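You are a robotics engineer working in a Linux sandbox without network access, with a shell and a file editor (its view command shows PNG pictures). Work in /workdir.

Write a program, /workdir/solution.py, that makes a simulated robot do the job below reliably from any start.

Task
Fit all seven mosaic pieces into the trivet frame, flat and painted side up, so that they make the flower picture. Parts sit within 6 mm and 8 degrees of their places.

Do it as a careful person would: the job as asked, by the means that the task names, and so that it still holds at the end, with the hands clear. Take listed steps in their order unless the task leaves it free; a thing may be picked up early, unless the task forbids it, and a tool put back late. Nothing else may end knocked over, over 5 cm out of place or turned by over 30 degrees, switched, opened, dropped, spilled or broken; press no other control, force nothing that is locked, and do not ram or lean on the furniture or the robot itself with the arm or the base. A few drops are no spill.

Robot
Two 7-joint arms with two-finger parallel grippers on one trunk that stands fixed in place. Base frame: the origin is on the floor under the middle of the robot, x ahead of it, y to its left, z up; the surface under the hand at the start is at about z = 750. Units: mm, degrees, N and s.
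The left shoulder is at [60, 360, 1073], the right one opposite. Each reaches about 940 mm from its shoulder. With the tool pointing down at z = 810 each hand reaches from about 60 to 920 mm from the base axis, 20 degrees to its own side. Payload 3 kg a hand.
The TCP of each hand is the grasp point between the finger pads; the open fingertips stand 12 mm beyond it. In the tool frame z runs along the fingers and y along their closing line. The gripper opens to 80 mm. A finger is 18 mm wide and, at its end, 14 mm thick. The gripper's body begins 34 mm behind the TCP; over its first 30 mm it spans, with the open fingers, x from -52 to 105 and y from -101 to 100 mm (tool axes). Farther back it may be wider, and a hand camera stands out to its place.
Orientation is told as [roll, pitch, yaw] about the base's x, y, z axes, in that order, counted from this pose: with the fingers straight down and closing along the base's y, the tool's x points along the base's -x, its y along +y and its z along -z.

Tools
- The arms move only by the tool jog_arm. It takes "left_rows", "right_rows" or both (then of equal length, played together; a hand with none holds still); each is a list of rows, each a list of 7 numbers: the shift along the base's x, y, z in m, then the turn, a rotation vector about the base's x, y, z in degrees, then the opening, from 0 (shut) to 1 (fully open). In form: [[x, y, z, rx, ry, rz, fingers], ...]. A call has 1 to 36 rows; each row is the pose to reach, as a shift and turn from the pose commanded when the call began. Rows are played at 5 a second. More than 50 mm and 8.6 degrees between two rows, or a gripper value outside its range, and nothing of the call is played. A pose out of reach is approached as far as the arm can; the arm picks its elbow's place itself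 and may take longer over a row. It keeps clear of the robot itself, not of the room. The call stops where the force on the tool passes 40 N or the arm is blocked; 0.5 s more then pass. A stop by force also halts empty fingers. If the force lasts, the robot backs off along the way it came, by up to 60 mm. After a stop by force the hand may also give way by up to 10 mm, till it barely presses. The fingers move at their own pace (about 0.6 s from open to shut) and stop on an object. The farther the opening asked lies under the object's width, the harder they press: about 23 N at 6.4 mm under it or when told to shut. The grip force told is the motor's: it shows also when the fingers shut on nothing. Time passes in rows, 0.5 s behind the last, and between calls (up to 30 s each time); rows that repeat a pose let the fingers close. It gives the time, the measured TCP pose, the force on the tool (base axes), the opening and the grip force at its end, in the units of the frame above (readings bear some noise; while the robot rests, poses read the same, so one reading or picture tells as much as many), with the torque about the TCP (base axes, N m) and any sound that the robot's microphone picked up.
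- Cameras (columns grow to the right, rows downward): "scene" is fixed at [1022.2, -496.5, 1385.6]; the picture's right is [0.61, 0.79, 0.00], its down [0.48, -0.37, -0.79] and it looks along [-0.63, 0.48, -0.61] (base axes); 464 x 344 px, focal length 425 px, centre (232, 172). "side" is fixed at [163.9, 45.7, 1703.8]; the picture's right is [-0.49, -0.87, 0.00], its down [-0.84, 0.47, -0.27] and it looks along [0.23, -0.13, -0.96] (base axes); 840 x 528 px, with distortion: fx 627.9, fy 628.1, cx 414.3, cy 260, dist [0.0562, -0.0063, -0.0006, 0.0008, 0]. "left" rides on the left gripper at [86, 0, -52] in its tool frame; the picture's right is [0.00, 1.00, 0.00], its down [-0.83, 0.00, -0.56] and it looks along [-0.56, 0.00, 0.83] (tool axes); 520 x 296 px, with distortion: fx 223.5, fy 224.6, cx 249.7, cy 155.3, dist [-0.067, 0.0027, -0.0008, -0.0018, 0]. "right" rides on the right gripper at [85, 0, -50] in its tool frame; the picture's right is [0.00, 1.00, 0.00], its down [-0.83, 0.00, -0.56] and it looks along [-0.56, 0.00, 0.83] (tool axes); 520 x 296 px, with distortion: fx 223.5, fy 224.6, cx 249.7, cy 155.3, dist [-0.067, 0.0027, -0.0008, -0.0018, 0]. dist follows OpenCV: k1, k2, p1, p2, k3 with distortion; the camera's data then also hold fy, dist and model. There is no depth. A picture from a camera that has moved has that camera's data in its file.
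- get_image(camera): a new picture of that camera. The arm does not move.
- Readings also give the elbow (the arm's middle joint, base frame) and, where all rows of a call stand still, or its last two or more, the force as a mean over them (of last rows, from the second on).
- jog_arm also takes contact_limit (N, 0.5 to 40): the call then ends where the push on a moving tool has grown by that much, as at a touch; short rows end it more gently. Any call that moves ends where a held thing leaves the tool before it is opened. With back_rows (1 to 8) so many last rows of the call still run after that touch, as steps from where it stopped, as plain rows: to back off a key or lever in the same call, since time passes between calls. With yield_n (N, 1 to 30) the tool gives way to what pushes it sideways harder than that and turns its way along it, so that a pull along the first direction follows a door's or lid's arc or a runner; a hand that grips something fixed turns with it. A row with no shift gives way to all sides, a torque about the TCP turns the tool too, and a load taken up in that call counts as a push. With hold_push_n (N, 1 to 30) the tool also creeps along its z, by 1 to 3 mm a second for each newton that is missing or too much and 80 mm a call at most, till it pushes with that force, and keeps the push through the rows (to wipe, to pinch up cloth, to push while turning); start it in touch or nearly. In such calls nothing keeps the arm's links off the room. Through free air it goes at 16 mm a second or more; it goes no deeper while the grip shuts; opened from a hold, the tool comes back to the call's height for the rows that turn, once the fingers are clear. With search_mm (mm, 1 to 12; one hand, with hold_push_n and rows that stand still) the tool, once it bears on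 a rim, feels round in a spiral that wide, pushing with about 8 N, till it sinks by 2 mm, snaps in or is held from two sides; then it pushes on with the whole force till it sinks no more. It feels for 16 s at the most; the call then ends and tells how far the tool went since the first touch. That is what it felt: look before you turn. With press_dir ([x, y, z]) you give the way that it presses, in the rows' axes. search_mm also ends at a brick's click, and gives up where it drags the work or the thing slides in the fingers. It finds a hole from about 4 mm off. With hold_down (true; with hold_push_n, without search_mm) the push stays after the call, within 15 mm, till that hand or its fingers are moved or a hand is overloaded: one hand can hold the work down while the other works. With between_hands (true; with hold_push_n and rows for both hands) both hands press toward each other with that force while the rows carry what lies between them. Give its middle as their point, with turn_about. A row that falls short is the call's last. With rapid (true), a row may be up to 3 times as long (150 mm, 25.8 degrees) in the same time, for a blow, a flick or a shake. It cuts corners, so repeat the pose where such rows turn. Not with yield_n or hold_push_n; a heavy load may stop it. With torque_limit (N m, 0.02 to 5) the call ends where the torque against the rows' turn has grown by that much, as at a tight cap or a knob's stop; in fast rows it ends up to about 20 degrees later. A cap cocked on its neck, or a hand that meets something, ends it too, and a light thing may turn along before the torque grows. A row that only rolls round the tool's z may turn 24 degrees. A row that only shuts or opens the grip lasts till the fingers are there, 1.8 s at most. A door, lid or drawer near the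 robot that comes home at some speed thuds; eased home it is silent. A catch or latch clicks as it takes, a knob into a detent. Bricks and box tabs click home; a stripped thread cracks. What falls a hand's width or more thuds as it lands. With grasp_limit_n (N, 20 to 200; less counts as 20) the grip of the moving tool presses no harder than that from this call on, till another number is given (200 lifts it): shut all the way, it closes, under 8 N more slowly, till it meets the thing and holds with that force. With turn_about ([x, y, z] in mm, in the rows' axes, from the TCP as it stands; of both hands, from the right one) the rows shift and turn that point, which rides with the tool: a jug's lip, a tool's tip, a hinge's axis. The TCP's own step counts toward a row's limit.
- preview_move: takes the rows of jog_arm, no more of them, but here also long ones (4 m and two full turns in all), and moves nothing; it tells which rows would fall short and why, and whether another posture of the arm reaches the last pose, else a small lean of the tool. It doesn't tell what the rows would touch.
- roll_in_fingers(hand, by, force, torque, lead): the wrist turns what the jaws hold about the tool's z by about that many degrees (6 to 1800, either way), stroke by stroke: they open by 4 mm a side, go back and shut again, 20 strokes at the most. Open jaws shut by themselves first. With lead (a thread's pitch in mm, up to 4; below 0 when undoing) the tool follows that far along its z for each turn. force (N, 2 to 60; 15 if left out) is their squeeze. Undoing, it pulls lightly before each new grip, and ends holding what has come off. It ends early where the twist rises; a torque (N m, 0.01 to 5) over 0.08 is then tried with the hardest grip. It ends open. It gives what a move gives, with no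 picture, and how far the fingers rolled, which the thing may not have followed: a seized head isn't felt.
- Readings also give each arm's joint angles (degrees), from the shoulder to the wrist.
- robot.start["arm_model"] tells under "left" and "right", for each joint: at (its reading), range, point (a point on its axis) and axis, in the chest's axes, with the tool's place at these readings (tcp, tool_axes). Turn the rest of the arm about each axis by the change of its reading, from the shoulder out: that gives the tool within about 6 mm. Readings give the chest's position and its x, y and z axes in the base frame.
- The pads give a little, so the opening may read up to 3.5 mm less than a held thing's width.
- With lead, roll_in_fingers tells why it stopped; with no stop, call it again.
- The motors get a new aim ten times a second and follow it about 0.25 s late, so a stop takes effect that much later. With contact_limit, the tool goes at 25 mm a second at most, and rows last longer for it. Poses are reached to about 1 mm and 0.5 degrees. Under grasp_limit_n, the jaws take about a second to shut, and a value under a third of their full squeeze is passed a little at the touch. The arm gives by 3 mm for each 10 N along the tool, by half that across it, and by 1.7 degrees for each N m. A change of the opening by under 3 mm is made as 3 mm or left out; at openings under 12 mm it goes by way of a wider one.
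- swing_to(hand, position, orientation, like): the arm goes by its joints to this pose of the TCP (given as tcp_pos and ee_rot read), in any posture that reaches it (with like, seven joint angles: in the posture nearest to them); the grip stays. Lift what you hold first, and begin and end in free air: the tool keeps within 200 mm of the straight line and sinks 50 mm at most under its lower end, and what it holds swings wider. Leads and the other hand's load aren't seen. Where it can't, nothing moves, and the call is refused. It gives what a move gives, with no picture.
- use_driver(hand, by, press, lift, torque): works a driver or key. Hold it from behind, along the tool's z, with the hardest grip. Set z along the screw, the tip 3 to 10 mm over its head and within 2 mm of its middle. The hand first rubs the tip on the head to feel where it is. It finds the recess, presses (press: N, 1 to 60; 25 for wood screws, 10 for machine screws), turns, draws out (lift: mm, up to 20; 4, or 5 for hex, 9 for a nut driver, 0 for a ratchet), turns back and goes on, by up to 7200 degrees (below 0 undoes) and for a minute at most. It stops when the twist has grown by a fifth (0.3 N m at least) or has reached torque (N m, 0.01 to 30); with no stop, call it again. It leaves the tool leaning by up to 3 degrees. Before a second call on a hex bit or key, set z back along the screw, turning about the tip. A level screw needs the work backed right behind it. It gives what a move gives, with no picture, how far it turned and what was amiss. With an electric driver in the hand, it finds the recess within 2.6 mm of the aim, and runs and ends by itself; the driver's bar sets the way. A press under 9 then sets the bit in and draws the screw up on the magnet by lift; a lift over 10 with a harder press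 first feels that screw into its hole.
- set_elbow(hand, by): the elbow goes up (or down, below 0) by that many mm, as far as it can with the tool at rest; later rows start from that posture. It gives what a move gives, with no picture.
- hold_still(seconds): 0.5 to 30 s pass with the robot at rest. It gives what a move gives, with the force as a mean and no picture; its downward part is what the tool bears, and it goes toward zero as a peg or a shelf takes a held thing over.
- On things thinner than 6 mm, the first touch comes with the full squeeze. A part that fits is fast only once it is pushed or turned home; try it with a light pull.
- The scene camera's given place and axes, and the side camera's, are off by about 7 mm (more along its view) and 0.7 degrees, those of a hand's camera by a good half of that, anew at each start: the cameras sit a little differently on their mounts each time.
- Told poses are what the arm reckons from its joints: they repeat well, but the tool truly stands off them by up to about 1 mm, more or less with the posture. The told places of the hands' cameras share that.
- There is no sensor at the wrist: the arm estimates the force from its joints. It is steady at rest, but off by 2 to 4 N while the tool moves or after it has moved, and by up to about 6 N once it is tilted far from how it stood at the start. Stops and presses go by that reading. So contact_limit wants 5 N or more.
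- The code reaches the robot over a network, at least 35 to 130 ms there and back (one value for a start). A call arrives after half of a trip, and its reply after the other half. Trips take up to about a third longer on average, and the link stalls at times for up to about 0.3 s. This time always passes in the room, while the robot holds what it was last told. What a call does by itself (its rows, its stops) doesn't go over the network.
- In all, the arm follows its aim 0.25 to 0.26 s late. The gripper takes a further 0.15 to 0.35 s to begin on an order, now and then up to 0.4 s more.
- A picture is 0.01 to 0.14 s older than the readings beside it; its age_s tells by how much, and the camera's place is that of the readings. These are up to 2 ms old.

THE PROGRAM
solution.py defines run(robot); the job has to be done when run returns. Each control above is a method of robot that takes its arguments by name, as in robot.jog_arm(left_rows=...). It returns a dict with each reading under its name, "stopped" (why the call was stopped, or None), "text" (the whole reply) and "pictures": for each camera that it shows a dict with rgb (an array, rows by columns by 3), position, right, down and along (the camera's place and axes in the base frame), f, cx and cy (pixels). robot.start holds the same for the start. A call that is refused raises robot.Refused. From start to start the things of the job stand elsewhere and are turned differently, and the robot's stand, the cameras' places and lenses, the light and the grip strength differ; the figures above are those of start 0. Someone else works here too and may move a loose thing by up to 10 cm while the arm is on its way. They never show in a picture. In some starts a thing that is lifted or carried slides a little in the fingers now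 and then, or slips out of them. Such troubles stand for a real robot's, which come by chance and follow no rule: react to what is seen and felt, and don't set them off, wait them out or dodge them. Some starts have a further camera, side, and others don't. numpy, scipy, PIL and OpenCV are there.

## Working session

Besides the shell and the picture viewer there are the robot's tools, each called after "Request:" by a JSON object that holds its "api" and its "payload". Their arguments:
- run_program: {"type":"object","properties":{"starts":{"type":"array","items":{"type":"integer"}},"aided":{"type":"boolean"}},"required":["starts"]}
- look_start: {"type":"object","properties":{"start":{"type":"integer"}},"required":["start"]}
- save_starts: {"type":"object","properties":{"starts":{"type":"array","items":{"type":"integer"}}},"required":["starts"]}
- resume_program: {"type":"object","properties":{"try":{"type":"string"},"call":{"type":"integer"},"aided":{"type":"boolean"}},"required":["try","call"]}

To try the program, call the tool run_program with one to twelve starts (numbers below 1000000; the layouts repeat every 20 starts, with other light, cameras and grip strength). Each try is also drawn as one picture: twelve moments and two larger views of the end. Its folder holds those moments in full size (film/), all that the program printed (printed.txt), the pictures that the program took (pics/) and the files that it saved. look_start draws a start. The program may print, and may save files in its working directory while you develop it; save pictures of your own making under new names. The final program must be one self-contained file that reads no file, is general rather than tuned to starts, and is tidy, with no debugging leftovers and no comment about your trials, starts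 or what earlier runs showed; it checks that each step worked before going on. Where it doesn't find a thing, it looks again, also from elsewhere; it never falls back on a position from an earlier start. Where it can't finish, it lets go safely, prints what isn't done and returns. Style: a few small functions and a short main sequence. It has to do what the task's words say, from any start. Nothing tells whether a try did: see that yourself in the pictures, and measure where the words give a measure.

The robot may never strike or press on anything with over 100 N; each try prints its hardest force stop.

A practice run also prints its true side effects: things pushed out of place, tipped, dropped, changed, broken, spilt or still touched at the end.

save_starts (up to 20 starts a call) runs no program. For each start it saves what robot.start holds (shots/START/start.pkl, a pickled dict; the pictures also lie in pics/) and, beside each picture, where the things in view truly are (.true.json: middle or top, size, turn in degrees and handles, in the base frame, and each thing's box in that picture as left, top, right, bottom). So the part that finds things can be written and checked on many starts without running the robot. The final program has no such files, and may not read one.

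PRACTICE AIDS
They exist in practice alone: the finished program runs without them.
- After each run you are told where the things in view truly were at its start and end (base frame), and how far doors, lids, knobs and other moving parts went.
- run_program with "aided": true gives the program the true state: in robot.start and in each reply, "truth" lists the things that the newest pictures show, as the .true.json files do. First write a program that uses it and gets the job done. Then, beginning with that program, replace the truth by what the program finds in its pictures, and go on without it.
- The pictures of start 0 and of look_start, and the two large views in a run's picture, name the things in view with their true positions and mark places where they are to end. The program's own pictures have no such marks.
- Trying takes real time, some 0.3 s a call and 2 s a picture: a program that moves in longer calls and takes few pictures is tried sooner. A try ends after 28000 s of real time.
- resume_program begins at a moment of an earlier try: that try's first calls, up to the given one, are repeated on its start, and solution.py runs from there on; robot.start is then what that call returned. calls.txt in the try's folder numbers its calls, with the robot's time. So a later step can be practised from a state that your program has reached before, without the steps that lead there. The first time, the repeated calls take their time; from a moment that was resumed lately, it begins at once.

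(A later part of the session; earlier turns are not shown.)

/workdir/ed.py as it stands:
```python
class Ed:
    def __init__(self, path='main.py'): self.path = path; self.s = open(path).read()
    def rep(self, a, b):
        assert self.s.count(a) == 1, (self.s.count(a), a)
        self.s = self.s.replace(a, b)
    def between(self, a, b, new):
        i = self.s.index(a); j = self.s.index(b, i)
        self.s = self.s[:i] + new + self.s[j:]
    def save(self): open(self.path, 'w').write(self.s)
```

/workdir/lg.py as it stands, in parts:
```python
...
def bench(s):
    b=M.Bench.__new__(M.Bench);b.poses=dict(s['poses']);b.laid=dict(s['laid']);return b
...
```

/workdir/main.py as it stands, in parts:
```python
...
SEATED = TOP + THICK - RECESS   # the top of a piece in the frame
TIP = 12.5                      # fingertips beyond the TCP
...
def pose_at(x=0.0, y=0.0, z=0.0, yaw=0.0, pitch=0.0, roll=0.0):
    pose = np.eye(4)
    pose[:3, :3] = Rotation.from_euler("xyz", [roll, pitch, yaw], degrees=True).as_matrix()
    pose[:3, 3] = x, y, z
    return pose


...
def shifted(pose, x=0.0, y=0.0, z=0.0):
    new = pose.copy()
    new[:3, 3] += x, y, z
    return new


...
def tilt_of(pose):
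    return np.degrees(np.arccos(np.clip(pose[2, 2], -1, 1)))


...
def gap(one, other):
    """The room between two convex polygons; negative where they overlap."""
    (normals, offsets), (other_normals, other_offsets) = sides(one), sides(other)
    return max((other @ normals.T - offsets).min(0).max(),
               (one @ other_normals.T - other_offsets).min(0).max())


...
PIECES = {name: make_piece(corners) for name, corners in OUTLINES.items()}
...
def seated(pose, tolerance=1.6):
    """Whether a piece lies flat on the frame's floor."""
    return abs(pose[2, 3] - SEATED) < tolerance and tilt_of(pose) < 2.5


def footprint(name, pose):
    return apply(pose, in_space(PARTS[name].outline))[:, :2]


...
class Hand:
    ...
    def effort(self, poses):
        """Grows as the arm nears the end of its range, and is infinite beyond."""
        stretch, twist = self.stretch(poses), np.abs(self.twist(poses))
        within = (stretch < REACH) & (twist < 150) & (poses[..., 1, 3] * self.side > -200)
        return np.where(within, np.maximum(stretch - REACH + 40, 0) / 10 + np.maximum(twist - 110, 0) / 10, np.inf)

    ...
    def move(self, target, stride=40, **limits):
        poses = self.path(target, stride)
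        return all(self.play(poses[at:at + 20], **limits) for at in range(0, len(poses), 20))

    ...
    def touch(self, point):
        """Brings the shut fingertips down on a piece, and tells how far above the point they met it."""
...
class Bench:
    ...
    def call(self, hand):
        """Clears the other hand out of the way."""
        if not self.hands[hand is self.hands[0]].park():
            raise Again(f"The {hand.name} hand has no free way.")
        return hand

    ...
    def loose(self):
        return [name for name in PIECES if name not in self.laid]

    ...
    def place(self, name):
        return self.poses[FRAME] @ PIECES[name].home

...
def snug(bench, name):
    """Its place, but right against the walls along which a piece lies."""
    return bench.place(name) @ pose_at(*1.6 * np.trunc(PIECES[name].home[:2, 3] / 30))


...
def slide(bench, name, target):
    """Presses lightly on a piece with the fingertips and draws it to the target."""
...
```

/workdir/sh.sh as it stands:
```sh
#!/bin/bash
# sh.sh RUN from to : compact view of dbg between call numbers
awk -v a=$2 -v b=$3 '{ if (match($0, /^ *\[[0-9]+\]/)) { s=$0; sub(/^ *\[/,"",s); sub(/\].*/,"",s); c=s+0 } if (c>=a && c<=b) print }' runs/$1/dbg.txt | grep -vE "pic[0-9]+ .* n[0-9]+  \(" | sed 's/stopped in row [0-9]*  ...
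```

View /workdir/v/a.png

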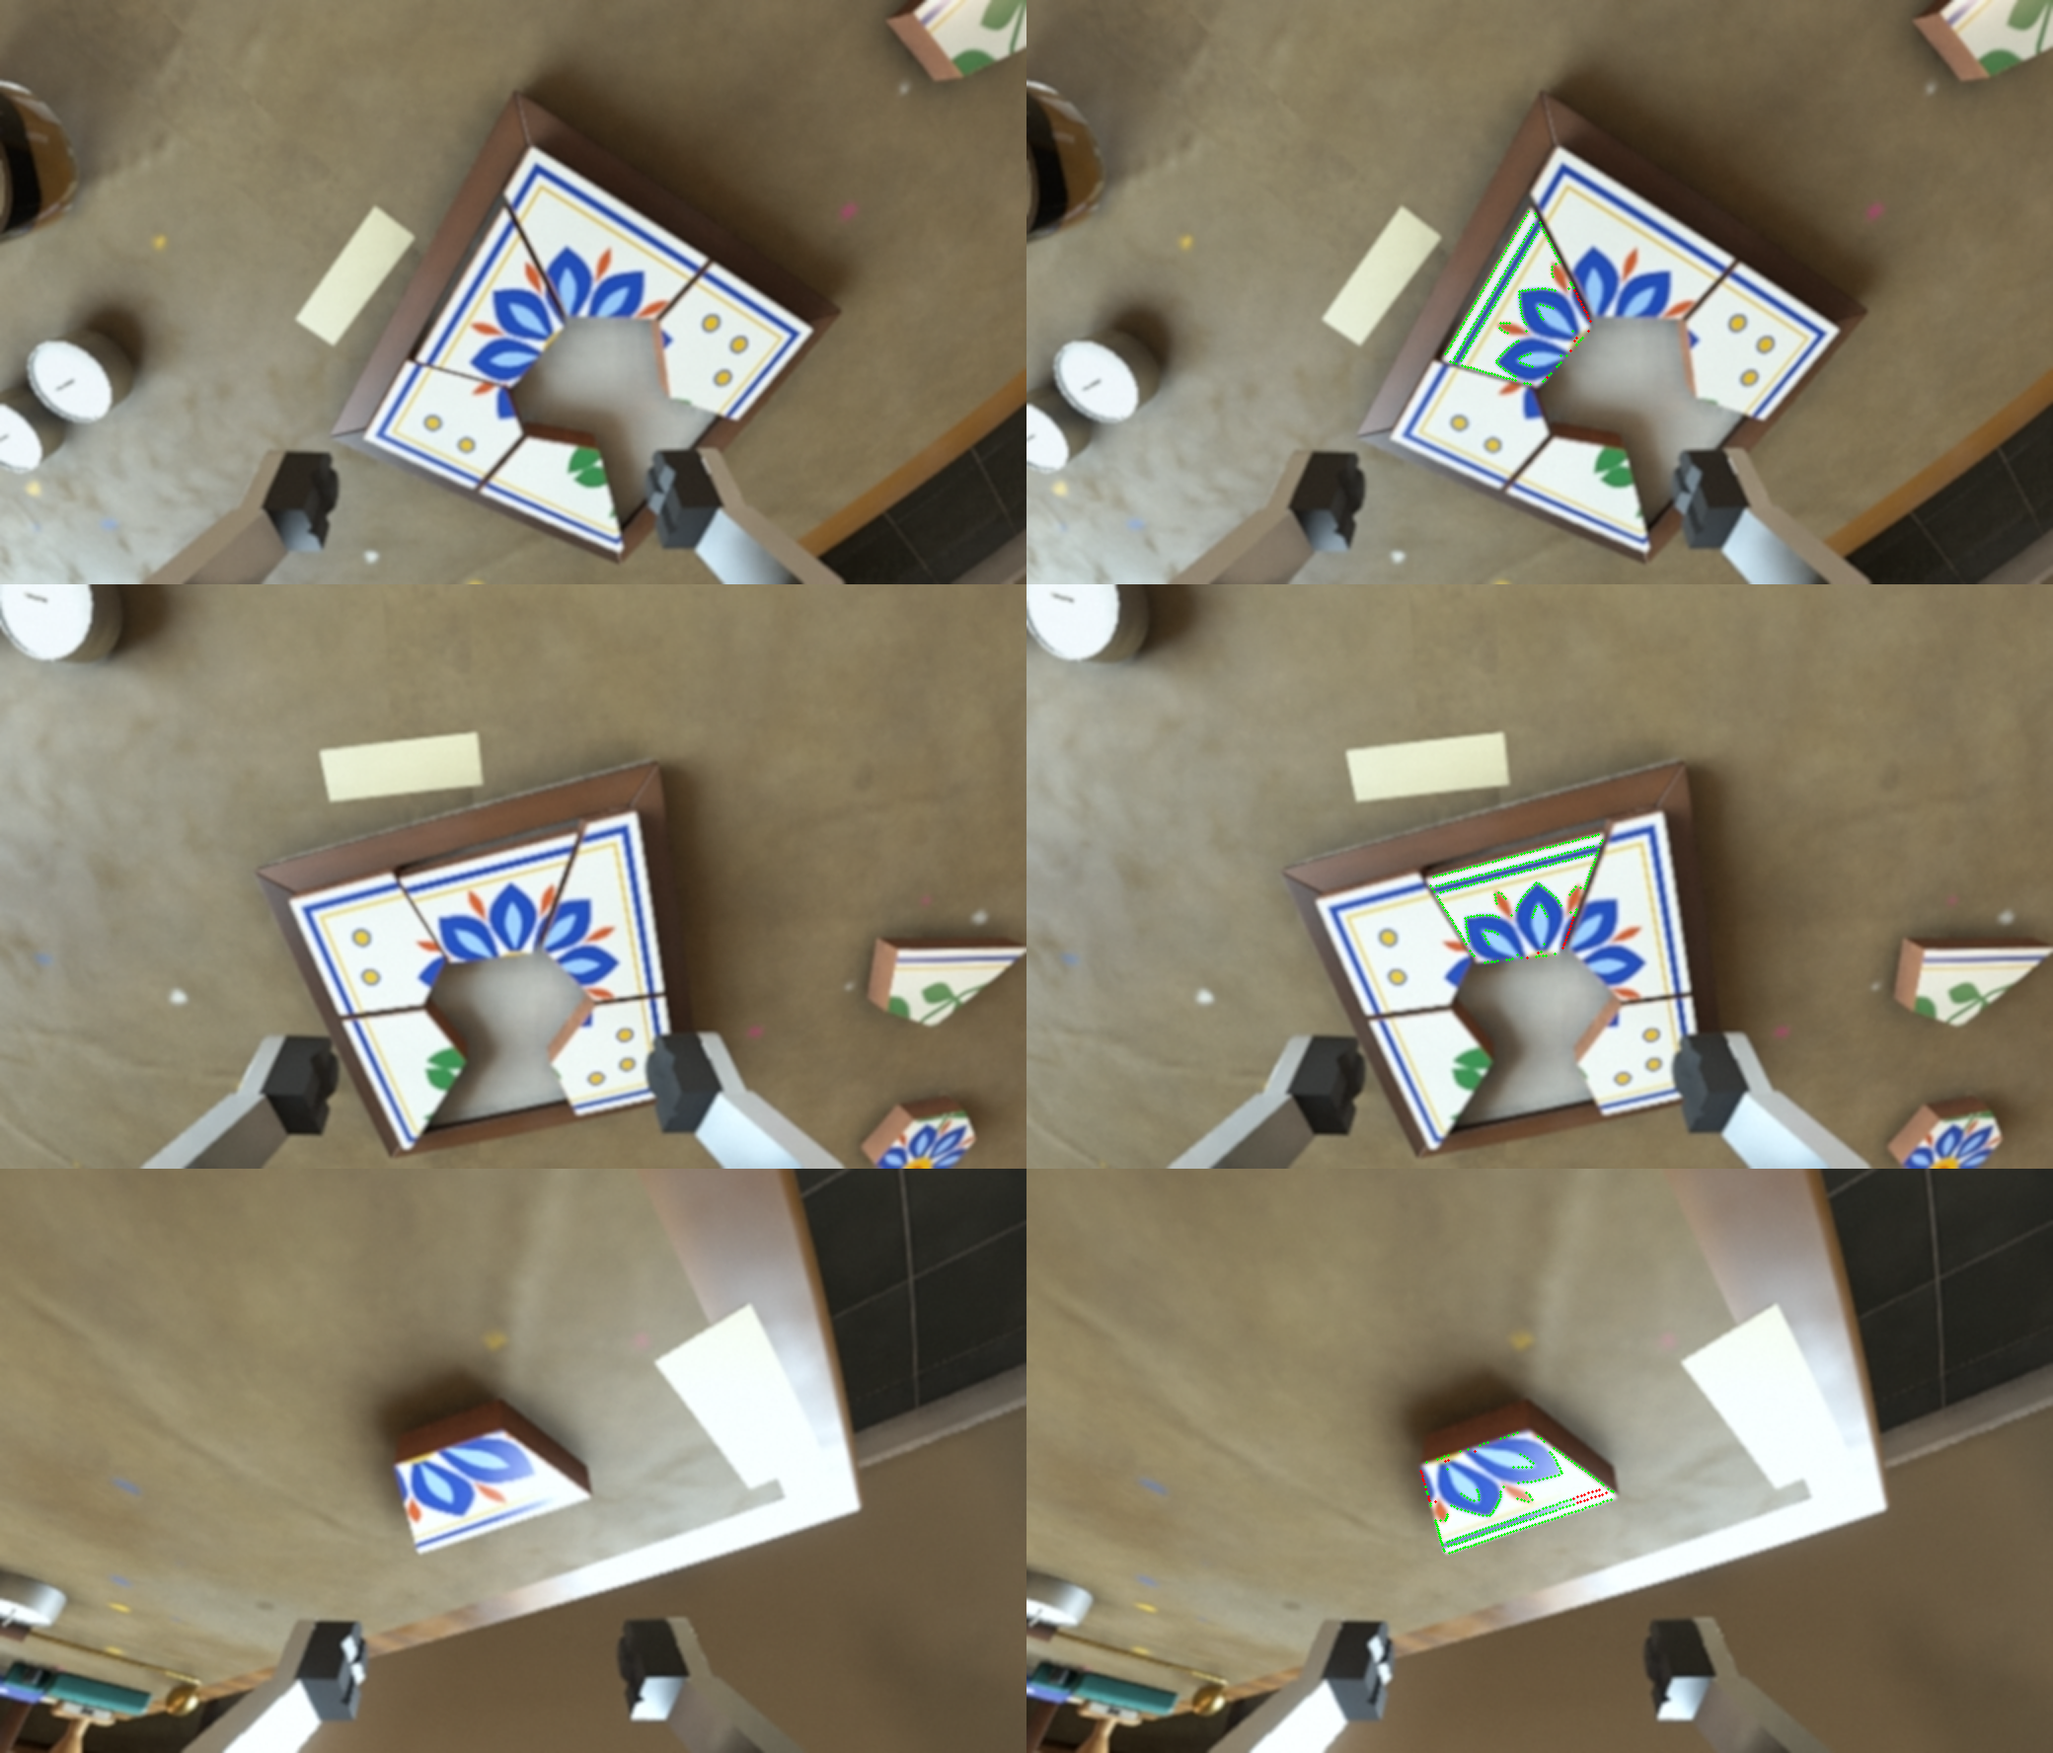

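```bash
cd /workdir && python - <<'EOF'
from ed import Ed
e=Ed()
e.rep("< tolerance and tilt_of(pose) < 2.5","< tolerance and tilt_of(pose) < 3")
e.rep('''    def touch(self, point):
        """Brings the shut fingertips down on a piece, and tells how far above the point they met it."""
        pose = shifted(pose_at(*point), z=TIP)
        self.opening = 0
''','''    def touch(self, tips):
        """Brings the shut fingertips down on a piece, and tells how far above that pose they met it."""
        pose = tips @ pose_at(z=TIP)
        self.opening = 0
''')
e.rep("hand.touch(pose[:3, 3]), []","hand.touch(pose_at(*pose[:3, 3])), []")
e.between('''    point = bench.poses[name][:3, 3]
    hand = bench.call(min(''','''    hand.move(shifted(hand.aim, z=45))
    bench.poses[name] = examine''','''    start = bench.poses[name]
    ways = product(bench.hands, [pose_at(*start[:3, 3], pitch=pitch) for pitch in (0, -15)])
    hand, tips = min(ways, key=lambda way: way[0].effort(way[1] @ pose_at(z=TIP)) + tilt_of(way[1]))
    bench.call(hand).touch(tips)
    first = hand.aim
    hand.move(shifted(first, *(target - start)[:2, 3]), 2, hold_push_n=6)
    bench.poses[name] = shifted(start, *(hand.aim - first)[:2, 3])
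''')
e.rep('''        self.attempt = None         # the thing being moved, with its plan
''','''        self.attempt = None         # the thing being moved, with its plan
        self.retouches = Counter()  # of pieces that lay nearly right; each lowers the demand for room
''')
e.rep("from collections import namedtuple","from collections import Counter, namedtuple")
e.rep('''        roomy = all(gap(footprint(name, seat), footprint(other, PIECES[other].home)) > 0.3
                    for other in self.loose() if other != name)
''','''        roomy = all(gap(footprint(name, seat), footprint(other, PIECES[other].home))
                    > 0.3 * (1 - self.retouches[name]) for other in self.loose() if other != name)
''')
e.rep('''    due = name == bench.loose()[0] and len(strays) < 2
''','''    bench.retouches[name] += norm((bench.poses[name] - bench.place(name))[:3, 3]) < 5
    due = name == bench.loose()[0] and len(strays) < 2
''')
e.save()
EOF
cat main.py debug.txt > solution.py; python -c "import solution" ; rm -f dbg.txt; grep -n "didn't feel" -B22 runs/022_start101/dbg.txt | cut -c1-150 | head -30;  ./sh.sh 022_start114 100 200 | cut -c1-150 | head -70
```

```text
1-    pic0 two dots      0.99/0.98 n338  (575.8,134.7,755.9 yaw 97.5 tilt 0.6)
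2-    pic0 three dots    1.00/0.99 n348  (588.5,300.7,757.2 yaw -0.4 tilt 0.5)
3-    pic0 side petals   0.98/0.95 n344  (595.7,208.2,759.8 yaw -76.0 tilt 1.6)
4-    pic0 leaves        0.73/0.61 n216  (592.7,208.5,765.9 yaw 102.8 tilt 7.8)
5-    pic0 top petals    0.64/0.64 n195  (589.6,209.4,772.9 yaw -165.0 tilt 7.1)
6-    pic0 stem          0.62/0.59 n199  (603.0,209.8,765.7 yaw 13.2 tilt 7.2)
7-    pic1 trivet frame  0.76/0.76 n247  (728.7,6.4,759.9 yaw 115.3 tilt 0.4)
8-    pic1 two dots      1.00/1.00 n227  (575.4,136.5,757.2 yaw 97.7 tilt 0.9)
9-    pic1 three dots    1.00/0.99 n348  (587.9,302.5,755.1 yaw -0.7 tilt 1.1)
10-    pic1 side petals   0.99/0.99 n350  (597.4,209.5,758.6 yaw -76.0 tilt 3.1)
11-    pic1 leaves        0.74/0.67 n220  (593.4,208.6,758.1 yaw 104.0 tilt 5.4)
12-    pic1 top petals    0.98/0.99 n301  (785.2,278.7,755.6 yaw -25.6 tilt 3.0)
13-    pic1 stem          0.80/0.91 n257  (777.9,272.4,777.6 yaw 163.4 tilt 19.8)
14-    [7] ease [ 0.2 -0.3  0.   0.2  0.   0.1] F [-1.8, -0.6, 0.3] w 0.0
15:!!! The left hand didn't feel a piece where it was seen.
    [102] ease [ 0.2  0.1  0.2  0.2  0.2 -0.3] F [1.4, 0.0, 1.5] w 52.0
    width 43.2 36.0 yaw 21
    pic27 side petals   0.98/0.93 n321 [ 0.  -0.2  0.2 -0.  -0.1 -0. ] (637.9,119.2,790.0 yaw 60.4 tilt 0.2)
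    [107] stop: touch [-0.3  0.1  1.2 -0.  -0.1 -0.1] [0.1, -0.6, 1.2] w 43.2
    [107] ease [-0.3  0.1  1.2 -0.  -0.1 -0.1] F [0.1, -0.6, 1.2] w 43.2
    pic28 side petals   0.99/0.99 n350 [-0.2  0.2  0.3  0.5  0.4  0.1] (637.7,119.5,762.5 yaw 60.0 tilt 0.6)
    pic29 trivet frame  0.99/0.99 n685 [ 0.   0.1 -0.1  0.2 -0.2  0. ] (721.6,-14.8,761.9 yaw -91.6 tilt 0.3)
    pic29 three dots    0.99/0.99 n347 [-0.  -0.  -0.4  0.  -0.  -0.1] (680.5,-55.2,769.6 yaw -91.5 tilt 0.0)
    pic29 two dots      1.00/1.00 n341 [-0.1 -0.1  0.5  0.1 -0.1  0.1] (761.9,27.3,770.5 yaw -91.8 tilt 0.1)
    enclose [0. 0.] frame err []
    LAID three[-0.2 -0.6  0. ] two d[-0.6  0.8 -0.2] strays []
[112] t=217.7 GRASP side petals right cost 1.0 w 44.1 grip (-4.9,0.0,6.5 yaw 90.0 tilt 0.0) to place
    pic30 side petals   0.39/0.38 n137 [-25.3  14.8   0.6   1.3  -2.3  -0. ] (612.3,134.3,763.1 yaw 60.0 tilt 2.7)
    pic31 side petals   0.37/0.38 n131 [-26.2  14.6  -1.   -0.6  -0.9   0.5] (611.4,134.1,761.5 yaw 60.4 tilt 0.6)
    pic32 side petals   0.24/0.33 n72 [-23.4  14.8  -1.9   5.3  -0.4   2.5] (614.3,134.3,760.6 yaw 62.5 tilt 5.9)
!!! The side petals isn't seen where it was expected.
[129] SURVEY 
    trivet frame (720.8,-13.6,762.0 yaw -91.5 tilt 0.0) 
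    leaves (627.9,-148.9,762.0 yaw -15.3 tilt 0.0) 
    top petals (591.5,-30.5,762.0 yaw 11.5 tilt 0.0) 
    stem (780.2,-319.5,762.0 yaw 43.7 tilt 0.0) 
    flower centre (609.0,-290.6,762.0 yaw -7.5 tilt 0.0) 
    side petals (591.1,146.4,762.0 yaw 60.3 tilt 0.0) ['three dots', 'two dots']
    pic37 trivet frame  1.00/0.99 n687 [-0.2 -1.1 -0.1  0.  -0.   0. ] (720.7,-14.7,761.9 yaw -91.5 tilt 0.0)
    pic37 three dots    0.99/0.99 n347 [-0.  -0.1 -0.2 -0.   0.  -0.1] (679.6,-55.2,769.8 yaw -91.6 tilt 0.0)
    pic37 two dots      1.00/1.00 n340 [ 0.   0.  -0.1  0.   0.   0. ] (760.9,27.5,769.9 yaw -91.7 tilt 0.0)
    enclose [0. 0.] frame err []
    LAID three[-0.1 -0.6 -0.1] two d[-0.6  0.9 -0.2] strays []
[131] t=269.1 GRASP side petals right cost 9.8 w 44.1 grip (-4.9,0.0,6.5 yaw -90.0 tilt 0.0) to place
    pic38 side petals   1.00/1.00 n352 [-0.9  0.7 -0.   0.4  0.3 -0.2] (590.2,147.0,762.0 yaw 60.1 tilt 0.5)
    [135] ease [ 0.3 -0.6  0.5  0.1  0.   0.4] F [0.3, 1.3, 1.4] w 52.0
    width 43.2 35.9 yaw -30
    pic39 side petals   0.94/0.83 n310 [-3.4 -0.1 -2.9  0.5  4.5  0.4] (742.4,-63.6,787.4 yaw -91.4 tilt 4.7)
    follow [-0.6  0.2 -0. ]
    entry [-0.8  0.2  0. ] gap 0.8 2.6
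    entry [-1.8 -1.2 -0. ] gap 2.2 1.1
    [142] ease [ 0.   0.  -0.3  0.1  0.   0.2] F [-0.6, 0.8, 1.1] w 43.2
    [143] ease [ 0.3 -0.2 -0.6  0.1  0.   0.2] F [0.8, 0.3, 0.0] w 43.2
    [144] ease [-0.2  0.9  0.4  0.1  0.   0.2] F [-1.3, 0.5, 0.5] w 43.2
    [145] ease [-0.2  0.5  0.4  0.2  0.1  0.2] F [0.0, 3.9, -0.1] w 43.2
    [146] ease [-0.2 -0.5  1.   0.2  0.1  0.2] F [0.3, 0.6, 3.8] w 43.2
[148] EXAMINE side petals
    pic40 side petals   0.98/0.96 n346 [ 0.8  0.7 -0.2  0.5 -0.1  0.1] (745.4,-64.8,770.0 yaw -91.3 tilt 0.7)
    -> (745.4,-64.8,770.0 yaw -91.3 tilt 0.7) seated [ 0.6 -1.4  0.   0.7 -0.   0.2]
    pic41 trivet frame  0.99/0.99 n686 [ 0.9 -0.8 -0.4  0.   0.1  0.2] (721.0,-15.2,761.6 yaw -91.3 tilt 0.1)
    pic41 side petals   0.98/0.94 n344 [ 0.3 -0.1 -0.3  0.   0.1 -0. ] (745.7,-65.0,769.7 yaw -91.3 tilt 0.1)
    pic41 three dots    0.99/0.97 n345 [ 0.   0.1  0.1 -0.   0.1  0.1] (680.1,-55.8,770.1 yaw -91.3 tilt 0.1)
    pic41 two dots      1.00/1.00 n341 [-0.  -0.   0.   0.  -0.   0.1] (761.1,27.0,770.0 yaw -91.4 tilt 0.1)
    enclose [0. 0.] frame err []
    LAID side [ 0.8 -0.1  0. ] three[-0.2 -0.6  0.1] two d[-0.6  0.8 -0.1] strays []
[152] t=299.7 GRASP leaves right cost 0.4 w 43.9 grip (4.6,0.0,6.5 yaw 90.0 tilt 0.0) to place
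    pic42 leaves        0.95/1.00 n281 [ 0.2  0.7 -0.3  0.5 -0.2  0.1] (628.2,-148.2,761.7 yaw -15.2 tilt 0.6)
    [156] ease [ 0.1 -0.1  0.5  0.1  0.  -0. ] F [1.2, 0.6, 1.4] w 52.0
    width 42.8 35.4 yaw 75
    [159] stop: the held thing left the tool; the commanded pose is now the [-34.7 -92.3   0.    0.2   0.1  39.3] [0.0, 0.4, 0.7] w 0.0
!!! The right hand didn't get there: the held thing left the tool; the commanded pose is now the measured one.
[172] SURVEY 
    trivet frame (721.1,-15.5,762.0 yaw -91.2 tilt 0.0) 
    leaves (655.3,-101.7,771.3 yaw -28.2 tilt 21.4) 
    top petals (591.6,-32.0,762.0 yaw 10.4 tilt 0.0) 
    stem (780.3,-319.3,762.0 yaw 43.5 tilt 0.0) 
    flower centre (609.2,-290.3,762.0 yaw -7.6 tilt 0.0) ['side petals', 'three dots', 'two dots']
[172] EXAMINE leaves
    pic47 leaves        0.94/0.89 n279 [-1.5 -0.5  1.1  2.2  0.4  1.1] (653.8,-102.1,772.4 yaw -27.2 tilt 23.6)
    pic48 leaves        0.92/0.90 n273 [-1.1  0.7  1.8 -1.1  3.4 -1.8] (654.2,-101.0,773.1 yaw -30.6 tilt 20.6)
    pic49 leaves        0.90/0.80 n265 [-1.3  0.6 -0.6  0.2 -1.2 -0. ] (654.1,-101.0,770.6 yaw -28.0 tilt 21.5)
    pic50 leaves        0.85/0.70 n251 [-2.4 -0.2  1.3  1.5 -0.5  0.3] (652.9,-101.9,772.5 yaw -27.7 tilt 22.9)
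    -> (653.8,-102.1,772.4 yaw -27.2 tilt 23.6) NOT SEATED [ -47.4 -135.2    2.4   21.9  -11.7   63.1]
    pic51 trivet frame  0.80/0.80 n781 [-0.5  0.4 -0.4  0.1 -0.2 -0.1] (720.7,-15.1,761.6 yaw -91.4 tilt 0.2)
    pic52 trivet frame  0.80/0.80 n791 [-0.4  0.5 -0.3  0.1 -0.1 -0.1] (720.7,-15.0,761.7 yaw -91.3 tilt 0.2)
```

Request:
{"api": "run_program", "payload": {"starts": [109,149,169,189,135,127,155,147]}}

```text
start 109: the program ran to its end; ended at 485 s after 265 calls; force stops 0; side effects: none; picture: runs/024_start109/film.png
truly, at the start (base frame, mm): trivet frame middle [819.0, -85.0, 756.0], turned 106.0 degrees; mosaic piece middle [670.0, -339.0, 756.0], turned 113.0 degrees; mosaic piece middle [666.0, -215.0, 756.0], turned 0.0 degrees; mosaic piece middle [684.0, 186.0, 756.0], turned -7.0 degrees; mosaic piece middle [617.0, 92.0, 756.0], turned 168.0 degrees; mosaic piece middle [693.0, 80.0, 756.0], turned 171.0 degrees; mosaic piece middle [775.0, -309.0, 756.0], turned 89.0 degrees; mosaic piece middle [646.0, -94.0, 756.0], turned -140.0 degrees; new tea light middle [942.0, 115.0, 761.0], turned -90.0 degrees; new tea light middle [930.0, 60.0, 761.0], turned -90.0 degrees
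truly, at the end (base frame, mm): trivet frame middle [777.0, -95.0, 756.0], turned 107.0 degrees; mosaic piece middle [775.0, -99.0, 764.0], turned -73.0 degrees; mosaic piece middle [801.0, -45.0, 764.0], turned -73.0 degrees; mosaic piece middle [823.0, -92.0, 764.0], turned -73.0 degrees; mosaic piece middle [817.0, -128.0, 764.0], turned -72.0 degrees; mosaic piece middle [753.0, -144.0, 764.0], turned -73.0 degrees; mosaic piece middle [728.0, -87.0, 764.0], turned -73.0 degrees; mosaic piece middle [738.0, -61.0, 764.0], turned -73.0 degrees
truly, parts that move: pink booklet cover turns from 0 (shut) to 178 (open) degrees: -0 at the start, -0 to -0 on the way, -0 at the end; lighter trigger slides from 0 (shut) to 8 (open) mm: -0 at the start, -0 to -0 on the way, -0 at the end
[106] The right hand didn't get there: stopped in row 4 (right hand): the held thing left the tool; the commanded po
[195] SLIDE top petals (824.3,-88.5,769.7 yaw -71.7 tilt 0.0) [3.5 0.4]
[265] The mosaic is complete.
[265] real 396 cpu 51 pictures 68

start 149: the program ran to its end; ended at 461 s after 259 calls; force stops 0; side effects: none; picture: runs/024_start149/film.png
truly, at the start (base frame, mm): trivet frame middle [819.0, -85.0, 756.0], turned 106.0 degrees; mosaic piece middle [670.0, -340.0, 756.0], turned 113.0 degrees; mosaic piece middle [666.0, -215.0, 756.0], turned 0.0 degrees; mosaic piece middle [684.0, 186.0, 756.0], turned -7.0 degrees; mosaic piece middle [617.0, 92.0, 756.0], turned 168.0 degrees; mosaic piece middle [693.0, 79.0, 756.0], turned 171.0 degrees; mosaic piece middle [775.0, -309.0, 756.0], turned 89.0 degrees; mosaic piece middle [646.0, -94.0, 756.0], turned -140.0 degrees
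truly, at the end (base frame, mm): trivet frame middle [775.0, -96.0, 756.0], turned 106.0 degrees; mosaic piece middle [773.0, -100.0, 764.0], turned -75.0 degrees; mosaic piece middle [800.0, -46.0, 764.0], turned -74.0 degrees; mosaic piece middle [821.0, -94.0, 764.0], turned -74.0 degrees; mosaic piece middle [812.0, -130.0, 764.0], turned -74.0 degrees; mosaic piece middle [749.0, -144.0, 764.0], turned -74.0 degrees; mosaic piece middle [725.0, -85.0, 764.0], turned -74.0 degrees; mosaic piece middle [736.0, -61.0, 764.0], turned -74.0 degrees
truly, parts that move: pink booklet cover turns from 0 (shut) to 178 (open) degrees: -0 at the start, -0 to -0 on the way, -0 at the end; lighter trigger slides from 0 (shut) to 8 (open) mm: -0 at the start, -0 to -0 on the way, -0 at the end
[127] The right hand didn't get there: stopped in row 4 (right hand): the held thing left the tool; the commanded po
[190] SLIDE top petals (817.8,-90.4,769.2 yaw -74.5 tilt 3.3) [6.3 0.8]
[259] The mosaic is complete.
[259] real 376 cpu 51 pictures 66

start 169: the program ran to its end; ended at 442 s after 259 calls; force stops 0; side effects: none; picture: runs/024_start169/film.png
truly, at the start (base frame, mm): trivet frame middle [819.0, -85.0, 756.0], turned 106.0 degrees; mosaic piece middle [670.0, -340.0, 756.0], turned 113.0 degrees; mosaic piece middle [666.0, -215.0, 756.0], turned 0.0 degrees; mosaic piece middle [684.0, 186.0, 756.0], turned -7.0 degrees; mosaic piece middle [617.0, 92.0, 756.0], turned 168.0 degrees; mosaic piece middle [693.0, 79.0, 756.0], turned 171.0 degrees; mosaic piece middle [775.0, -309.0, 756.0], turned 89.0 degrees; mosaic piece middle [646.0, -94.0, 756.0], turned -140.0 degrees
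truly, at the end (base frame, mm): trivet frame middle [775.0, -95.0, 756.0], turned 106.0 degrees; mosaic piece middle [772.0, -100.0, 764.0], turned -74.0 degrees; mosaic piece middle [800.0, -46.0, 764.0], turned -74.0 degrees; mosaic piece middle [821.0, -94.0, 764.0], turned -74.0 degrees; mosaic piece middle [813.0, -130.0, 764.0], turned -74.0 degrees; mosaic piece middle [749.0, -143.0, 764.0], turned -74.0 degrees; mosaic piece middle [726.0, -86.0, 764.0], turned -74.0 degrees; mosaic piece middle [737.0, -60.0, 764.0], turned -74.0 degrees
truly, parts that move: pink booklet cover turns from 0 (shut) to 178 (open) degrees: -0 at the start, -0 to -0 on the way, -0 at the end; lighter trigger slides from 0 (shut) to 8 (open) mm: -0 at the start, -0 to -0 on the way, -0 at the end
[180] SLIDE top petals (820.4,-91.0,769.7 yaw -74.3 tilt 0.0) [3.6 0.6]
[221] The right hand didn't get there: stopped in row 5 (right hand): the held thing left the tool; the commanded po
[259] The mosaic is complete.
[259] real 356 cpu 47 pictures 63

start 189: the program ran to its end; ended at 399 s after 235 calls; force stops 0; side effects: none; picture: runs/024_start189/film.png
truly, at the start (base frame, mm): trivet frame middle [819.0, -85.0, 756.0], turned 106.0 degrees; mosaic piece middle [670.0, -339.0, 756.0], turned 113.0 degrees; mosaic piece middle [666.0, -215.0, 756.0], turned 0.0 degrees; mosaic piece middle [684.0, 186.0, 756.0], turned -7.0 degrees; mosaic piece middle [617.0, 92.0, 756.0], turned 168.0 degrees; mosaic piece middle [693.0, 80.0, 756.0], turned 171.0 degrees; mosaic piece middle [775.0, -309.0, 756.0], turned 89.0 degrees; mosaic piece middle [646.0, -94.0, 756.0], turned -140.0 degrees
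truly, at the end (base frame, mm): trivet frame middle [776.0, -95.0, 756.0], turned 107.0 degrees; mosaic piece middle [773.0, -99.0, 764.0], turned -73.0 degrees; mosaic piece middle [800.0, -45.0, 764.0], turned -73.0 degrees; mosaic piece middle [822.0, -92.0, 764.0], turned -73.0 degrees; mosaic piece middle [815.0, -128.0, 764.0], turned -73.0 degrees; mosaic piece middle [752.0, -143.0, 764.0], turned -73.0 degrees; mosaic piece middle [726.0, -86.0, 764.0], turned -73.0 degrees; mosaic piece middle [737.0, -61.0, 764.0], turned -73.0 degrees
truly, parts that move: pink booklet cover turns from 0 (shut) to 178 (open) degrees: -0 at the start, -0 to -0 on the way, -0 at the end
[180] SLIDE top petals (822.4,-89.8,769.8 yaw -72.6 tilt 0.0) [3.3 0.4]
[235] The mosaic is complete.
[235] real 325 cpu 39 pictures 56

start 135: the program ran to its end; ended at 466 s after 262 calls; force stops 0; side effects: none; picture: runs/024_start135/film.png
truly, at the start (base frame, mm): trivet frame middle [794.0, 76.0, 756.0], turned -89.0 degrees; mosaic piece middle [712.0, -172.0, 756.0], turned -171.0 degrees; mosaic piece middle [701.0, -65.0, 756.0], turned 58.0 degrees; mosaic piece middle [652.0, 120.0, 756.0], turned -129.0 degrees; mosaic piece middle [763.0, 234.0, 756.0], turned 172.0 degrees; mosaic piece middle [648.0, 216.0, 756.0], turned -78.0 degrees; mosaic piece middle [771.0, -288.0, 756.0], turned -39.0 degrees; mosaic piece middle [818.0, -69.0, 756.0], turned -120.0 degrees
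truly, at the end (base frame, mm): trivet frame middle [752.0, 85.0, 756.0], turned -89.0 degrees; mosaic piece middle [749.0, 82.0, 764.0], turned -88.0 degrees; mosaic piece middle [789.0, 126.0, 764.0], turned -88.0 degrees; mosaic piece middle [798.0, 75.0, 764.0], turned -89.0 degrees; mosaic piece middle [780.0, 42.0, 764.0], turned -89.0 degrees; mosaic piece middle [716.0, 45.0, 764.0], turned -89.0 degrees; mosaic piece middle [707.0, 106.0, 764.0], turned -89.0 degrees; mosaic piece middle [724.0, 128.0, 764.0], turned -89.0 degrees
truly, parts that move: pink booklet cover turns from 0 (shut) to 178 (open) degrees: -0 at the start, -0 to -0 on the way, -0 at the end; lighter trigger slides from 0 (shut) to 8 (open) mm: -0 at the start, -0 to -0 on the way, -0 at the end
[262] The mosaic is complete.
[262] real 403 cpu 53 pictures 66

start 127: the program ran to its end; ended at 468 s after 266 calls; force stops 0; side effects: none; picture: runs/024_start127/film.png
truly, at the start (base frame, mm): trivet frame middle [779.0, 44.0, 756.0], turned -97.0 degrees; mosaic piece middle [640.0, 43.0, 756.0], turned -173.0 degrees; mosaic piece middle [757.0, -123.0, 756.0], turned -157.0 degrees; mosaic piece middle [816.0, 299.0, 756.0], turned -32.0 degrees; mosaic piece middle [826.0, 203.0, 756.0], turned -130.0 degrees; mosaic piece middle [705.0, 270.0, 756.0], turned -98.0 degrees; mosaic piece middle [831.0, -235.0, 756.0], turned -26.0 degrees; mosaic piece middle [725.0, -220.0, 756.0], turned -41.0 degrees
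truly, at the end (base frame, mm): trivet frame middle [751.0, 75.0, 756.0], turned -97.0 degrees; mosaic piece middle [747.0, 72.0, 764.0], turned -96.0 degrees; mosaic piece middle [793.0, 111.0, 764.0], turned -98.0 degrees; mosaic piece middle [794.0, 58.0, 764.0], turned -97.0 degrees; mosaic piece middle [772.0, 28.0, 764.0], turned -97.0 degrees; mosaic piece middle [709.0, 40.0, 764.0], turned -97.0 degrees; mosaic piece middle [708.0, 101.0, 764.0], turned -97.0 degrees; mosaic piece middle [729.0, 122.0, 764.0], turned -97.0 degrees
truly, parts that move: pink booklet cover turns from 0 (shut) to 178 (open) degrees: -0 at the start, -0 to -0 on the way, -0 at the end; lighter trigger slides from 0 (shut) to 8 (open) mm: -0 at the start, -0 to -0 on the way, -0 at the end
[51] The flower centre isn't seen where it was expected.
[266] The mosaic is complete.
[266] real 379 cpu 56 pictures 69

start 155: the program ran to its end; ended at 620 s after 343 calls; force stops 0; side effects: none; picture: runs/024_start155/film.png
truly, at the start (base frame, mm): trivet frame middle [794.0, 76.0, 756.0], turned -89.0 degrees; mosaic piece middle [712.0, -172.0, 756.0], turned -171.0 degrees; mosaic piece middle [701.0, -65.0, 756.0], turned 58.0 degrees; mosaic piece middle [652.0, 120.0, 756.0], turned -129.0 degrees; mosaic piece middle [763.0, 234.0, 756.0], turned 172.0 degrees; mosaic piece middle [648.0, 216.0, 756.0], turned -78.0 degrees; mosaic piece middle [771.0, -288.0, 756.0], turned -39.0 degrees; mosaic piece middle [818.0, -69.0, 756.0], turned -120.0 degrees
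truly, at the end (base frame, mm): trivet frame middle [751.0, 87.0, 756.0], turned -88.0 degrees; mosaic piece middle [748.0, 83.0, 764.0], turned -88.0 degrees; mosaic piece middle [788.0, 128.0, 764.0], turned -88.0 degrees; mosaic piece middle [797.0, 77.0, 764.0], turned -88.0 degrees; mosaic piece middle [780.0, 44.0, 764.0], turned -88.0 degrees; mosaic piece middle [715.0, 46.0, 764.0], turned -88.0 degrees; mosaic piece middle [706.0, 106.0, 764.0], turned -88.0 degrees; mosaic piece middle [723.0, 129.0, 764.0], turned -88.0 degrees
truly, parts that move: pink booklet cover turns from 0 (shut) to 178 (open) degrees: -0 at the start, -0 to -0 on the way, -0 at the end; lighter trigger slides from 0 (shut) to 8 (open) mm: -0 at the start, -0 to -0 on the way, -0 at the end
[63] The right hand didn't get there: stopped in row 12 (right hand): the held thing left the tool; the commanded p
[218] The right hand didn't get there: stopped in row 6 (right hand): the held thing left the tool; the commanded po
[343] The mosaic is complete.
[343] real 507 cpu 86 pictures 91

start 147: the program ran to its end; ended at 410 s after 243 calls; force stops 0; side effects: none; picture: runs/024_start147/film.png
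truly, at the start (base frame, mm): trivet frame middle [779.0, 44.0, 756.0], turned -97.0 degrees; mosaic piece middle [640.0, 43.0, 756.0], turned -173.0 degrees; mosaic piece middle [757.0, -123.0, 756.0], turned -157.0 degrees; mosaic piece middle [816.0, 299.0, 756.0], turned -32.0 degrees; mosaic piece middle [826.0, 203.0, 756.0], turned -130.0 degrees; mosaic piece middle [705.0, 270.0, 756.0], turned -98.0 degrees; mosaic piece middle [831.0, -235.0, 756.0], turned -26.0 degrees; mosaic piece middle [725.0, -220.0, 756.0], turned -41.0 degrees
truly, at the end (base frame, mm): trivet frame middle [742.0, 64.0, 756.0], turned -97.0 degrees; mosaic piece middle [738.0, 62.0, 764.0], turned -97.0 degrees; mosaic piece middle [784.0, 100.0, 764.0], turned -97.0 degrees; mosaic piece middle [785.0, 47.0, 764.0], turned -97.0 degrees; mosaic piece middle [763.0, 18.0, 764.0], turned -97.0 degrees; mosaic piece middle [701.0, 31.0, 764.0], turned -97.0 degrees; mosaic piece middle [700.0, 92.0, 764.0], turned -97.0 degrees; mosaic piece middle [721.0, 111.0, 764.0], turned -97.0 degrees
truly, parts that move: lighter trigger slides from 0 (shut) to 8 (open) mm: -0 at the start, -0 to -0 on the way, -0 at the end; pink booklet cover turns from 0 (shut) to 178 (open) degrees: -0 at the start, -0 to -0 on the way, -0 at the end
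[243] The mosaic is complete.
[243] real 323 cpu 39 pictures 59
```

```bash
cd /workdir && python - <<'EOF'
from ed import Ed
e=Ed()
e.between('def seated(pose, tolerance=1.6):','def footprint(name, pose):','')
e.rep('''    def note(self, name, pose):''','''    def seated(self, name, pose, tolerance=1.6):
        """Whether a piece lies flat on the frame's floor."""
        return abs(pose[2, 3] - SEATED) < tolerance and tilt_of(pose) < 2.8 + 0.3 * self.retouches[name]

    def note(self, name, pose):''')
e.rep("if roomy and seated(pose) and","if roomy and self.seated(name, pose) and")
e.rep("if seated(pose, 4)}","if bench.seated(name, pose, 4)}")
e.rep("poses.items() if seated(pose)])","poses.items() if bench.seated(name, pose)])")
e.rep("each lowers the demand for room","each makes the check a little milder")
e.rep('''    """Where to slide a piece that fingers can't get round: into its place, or out into the open."""''',
      '''    """The way to slide a piece that fingers can't get round: into its place, or out into the open."""''')
e.rep('''        return snug(bench, name)
    least''','''        return [entry(bench, name, 0, 1.5), snug(bench, name)]
    least''')
e.rep('''    return min(options, key=lambda option: option[0])[1]


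def entry''','''    return [min(options, key=lambda option: option[0])[1]]


def entry''')
e.rep('''def slide(bench, name, target):
    """Presses lightly on a piece with the fingertips and draws it to the target."""''','''def slide(bench, name, targets):
    """Presses lightly on a piece with the fingertips and draws it from target to target."""''')
e.rep('''    hand.move(shifted(first, *(target - start)[:2, 3]), 2, hold_push_n=6)
''','''    for target in targets:
        hand.move(shifted(hand.aim, *(target - start + first - hand.aim)[:2, 3]), 2, hold_push_n=6)
''')
e.save()
s=open('debug.txt').read()
s=s.replace("'seated' if seated(r) else","'seated' if b.seated(n, r) else").replace("(t - b.poses[n])[:2, 3]))","[(x - b.poses[n])[:2, 3] for x in t]))")
open('debug.txt','w').write(s)
EOF
grep -n "seated" main.py; cat test_slide.txt; sed -n '/^def slide/,/^def draw_frame/p' main.py; grep -n -A14 SLIDE runs/024_start189/dbg.txt | cut -c1-150 | head -30
```

```text
602:    def seated(self, name, pose, tolerance=1.6):
613:        if roomy and self.seated(name, pose) and norm(error[:2]) < 4 and error[5] < 5:
861:    poses = {name: pose for name, pose in bench.things(FRAME).items() if bench.seated(name, pose, 4)}
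868:    bench.enclose([footprint(name, pose) for name, pose in poses.items() if bench.seated(name, pose)])


def run(robot):
    np.set_printoptions(suppress=True, precision=1, linewidth=200)
    bench = Bench(robot); hand = bench.call(bench.hands[1])
    def truth():
        r = robot.get_image(camera='scene')
        print([(t['centre'], t['yaw']) for t in r['truth'] if t['name'] in ('mosaic piece', FRAME) and norm(np.subtract(t['centre'][:2], (620, -20))) < 40])
    def slide(x, y, z, dx, dy, turn, push, opening):
        touch = pose_at(x, y, z + TIP, 20)
        hand.opening = opening
        hand.go(shifted(touch, z=40))
        hand.ease(shifted(touch, z=-8))
        hand.move(nudged(hand.aim, np.array([dx, dy, 0, 0, 0, turn])), 2, hold_push_n=push)
        print(opening, turn, hand.pose()[:3, 3], yaw_of(hand.pose()), hand.reading['stopped'])
        hand.move(shifted(hand.aim, z=45))
        truth()
    truth()
    slide(633, 1, 770, -6, -10, 7, 6, 0)
    slide(627, -9, 770, 0, -1, -7, 6, 0)
    slide(627, -10, 770, 0, 1, 7, 6, 14)
    slide(627, -9, 770, 8, 14, 0, 6, 0)
def slide(bench, name, targets):
    """Presses lightly on a piece with the fingertips and draws it from target to target."""
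    start = bench.poses[name]
    ways = product(bench.hands, [pose_at(*start[:3, 3], pitch=pitch) for pitch in (0, -15)])
    hand, tips = min(ways, key=lambda way: way[0].effort(way[1] @ pose_at(z=TIP)) + tilt_of(way[1]))
    bench.call(hand).touch(tips)
    first = hand.aim
    for target in targets:
        hand.move(shifted(hand.aim, *(target - start + first - hand.aim)[:2, 3]), 2, hold_push_n=6)
    bench.poses[name] = shifted(start, *(hand.aim - first)[:2, 3])
    hand.move(shifted(hand.aim, z=45))
    bench.poses[name] = examine(bench, name)


def draw_frame_near(bench):
214:!!! SLIDE top petals (822.4,-89.8,769.8 yaw -72.6 tilt 0.0) [3.3 0.4]
215-    [183] stop: stopped in row 16 (right hand): the force on the tool changed by as much as was asked; the [ 0.5 -0.3 10.4 -0.1  0.  -0. ] [-3.1, 
216-    [183] ease [ 0.5 -0.3 10.4 -0.1  0.  -0. ] F [-3.1, 0.4, 1.2] w 0.0
217-    [185] stop: None [ 0.6  0.2 -3.1  0.3  0.2 -0. ] [-0.9, 0.5, -2.7] w 0.0
218-[185] EXAMINE top petals
219-    pic45 top petals    0.98/0.95 n300 [-0.8 -0.2  1.1 -0.2 -0.9 -0.1] (825.0,-89.6,771.0 yaw -72.7 tilt 0.9)
220-    -> (825.0,-89.6,771.0 yaw -72.7 tilt 0.9) seated [ 0.8  0.4  1.  -0.2 -0.8 -0. ]
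221-[187] EXAMINE top petals
222-    pic46 top petals    0.99/0.97 n302 [-0.3  0.2 -0.3  0.1  0.4 -0. ] (824.7,-89.4,770.7 yaw -72.8 tilt 0.4)
223-    -> (824.7,-89.4,770.7 yaw -72.8 tilt 0.4) seated [ 0.5  0.5  0.7 -0.1 -0.4 -0. ]
224-    pic47 trivet frame  0.99/0.98 n1327 [-0.2  0.1 -0.2 -0.1  0.2 -0. ] (776.0,-95.9,761.8 yaw -72.7 tilt 0.2)
225-    pic47 top petals    0.99/0.97 n302 [0.  0.2 0.2 0.  0.  0.1] (824.8,-89.2,770.2 yaw -72.6 tilt 0.0)
226-    pic47 leaves        1.00/1.00 n296 [-0.   0.   0.  -0.1  0.  -0. ] (741.4,-55.5,770.0 yaw -72.5 tilt 0.1)
227-    pic47 side petals   0.98/0.96 n346 [ 0.  0.  0. -0.  0.  0.] (815.9,-134.7,770.0 yaw -72.2 tilt 0.0)
228-    pic47 three dots    0.99/0.98 n345 [ 0.   0.   0.3 -0.   0.1  0. ] (750.3,-148.4,770.3 yaw -72.8 tilt 0.1)
```

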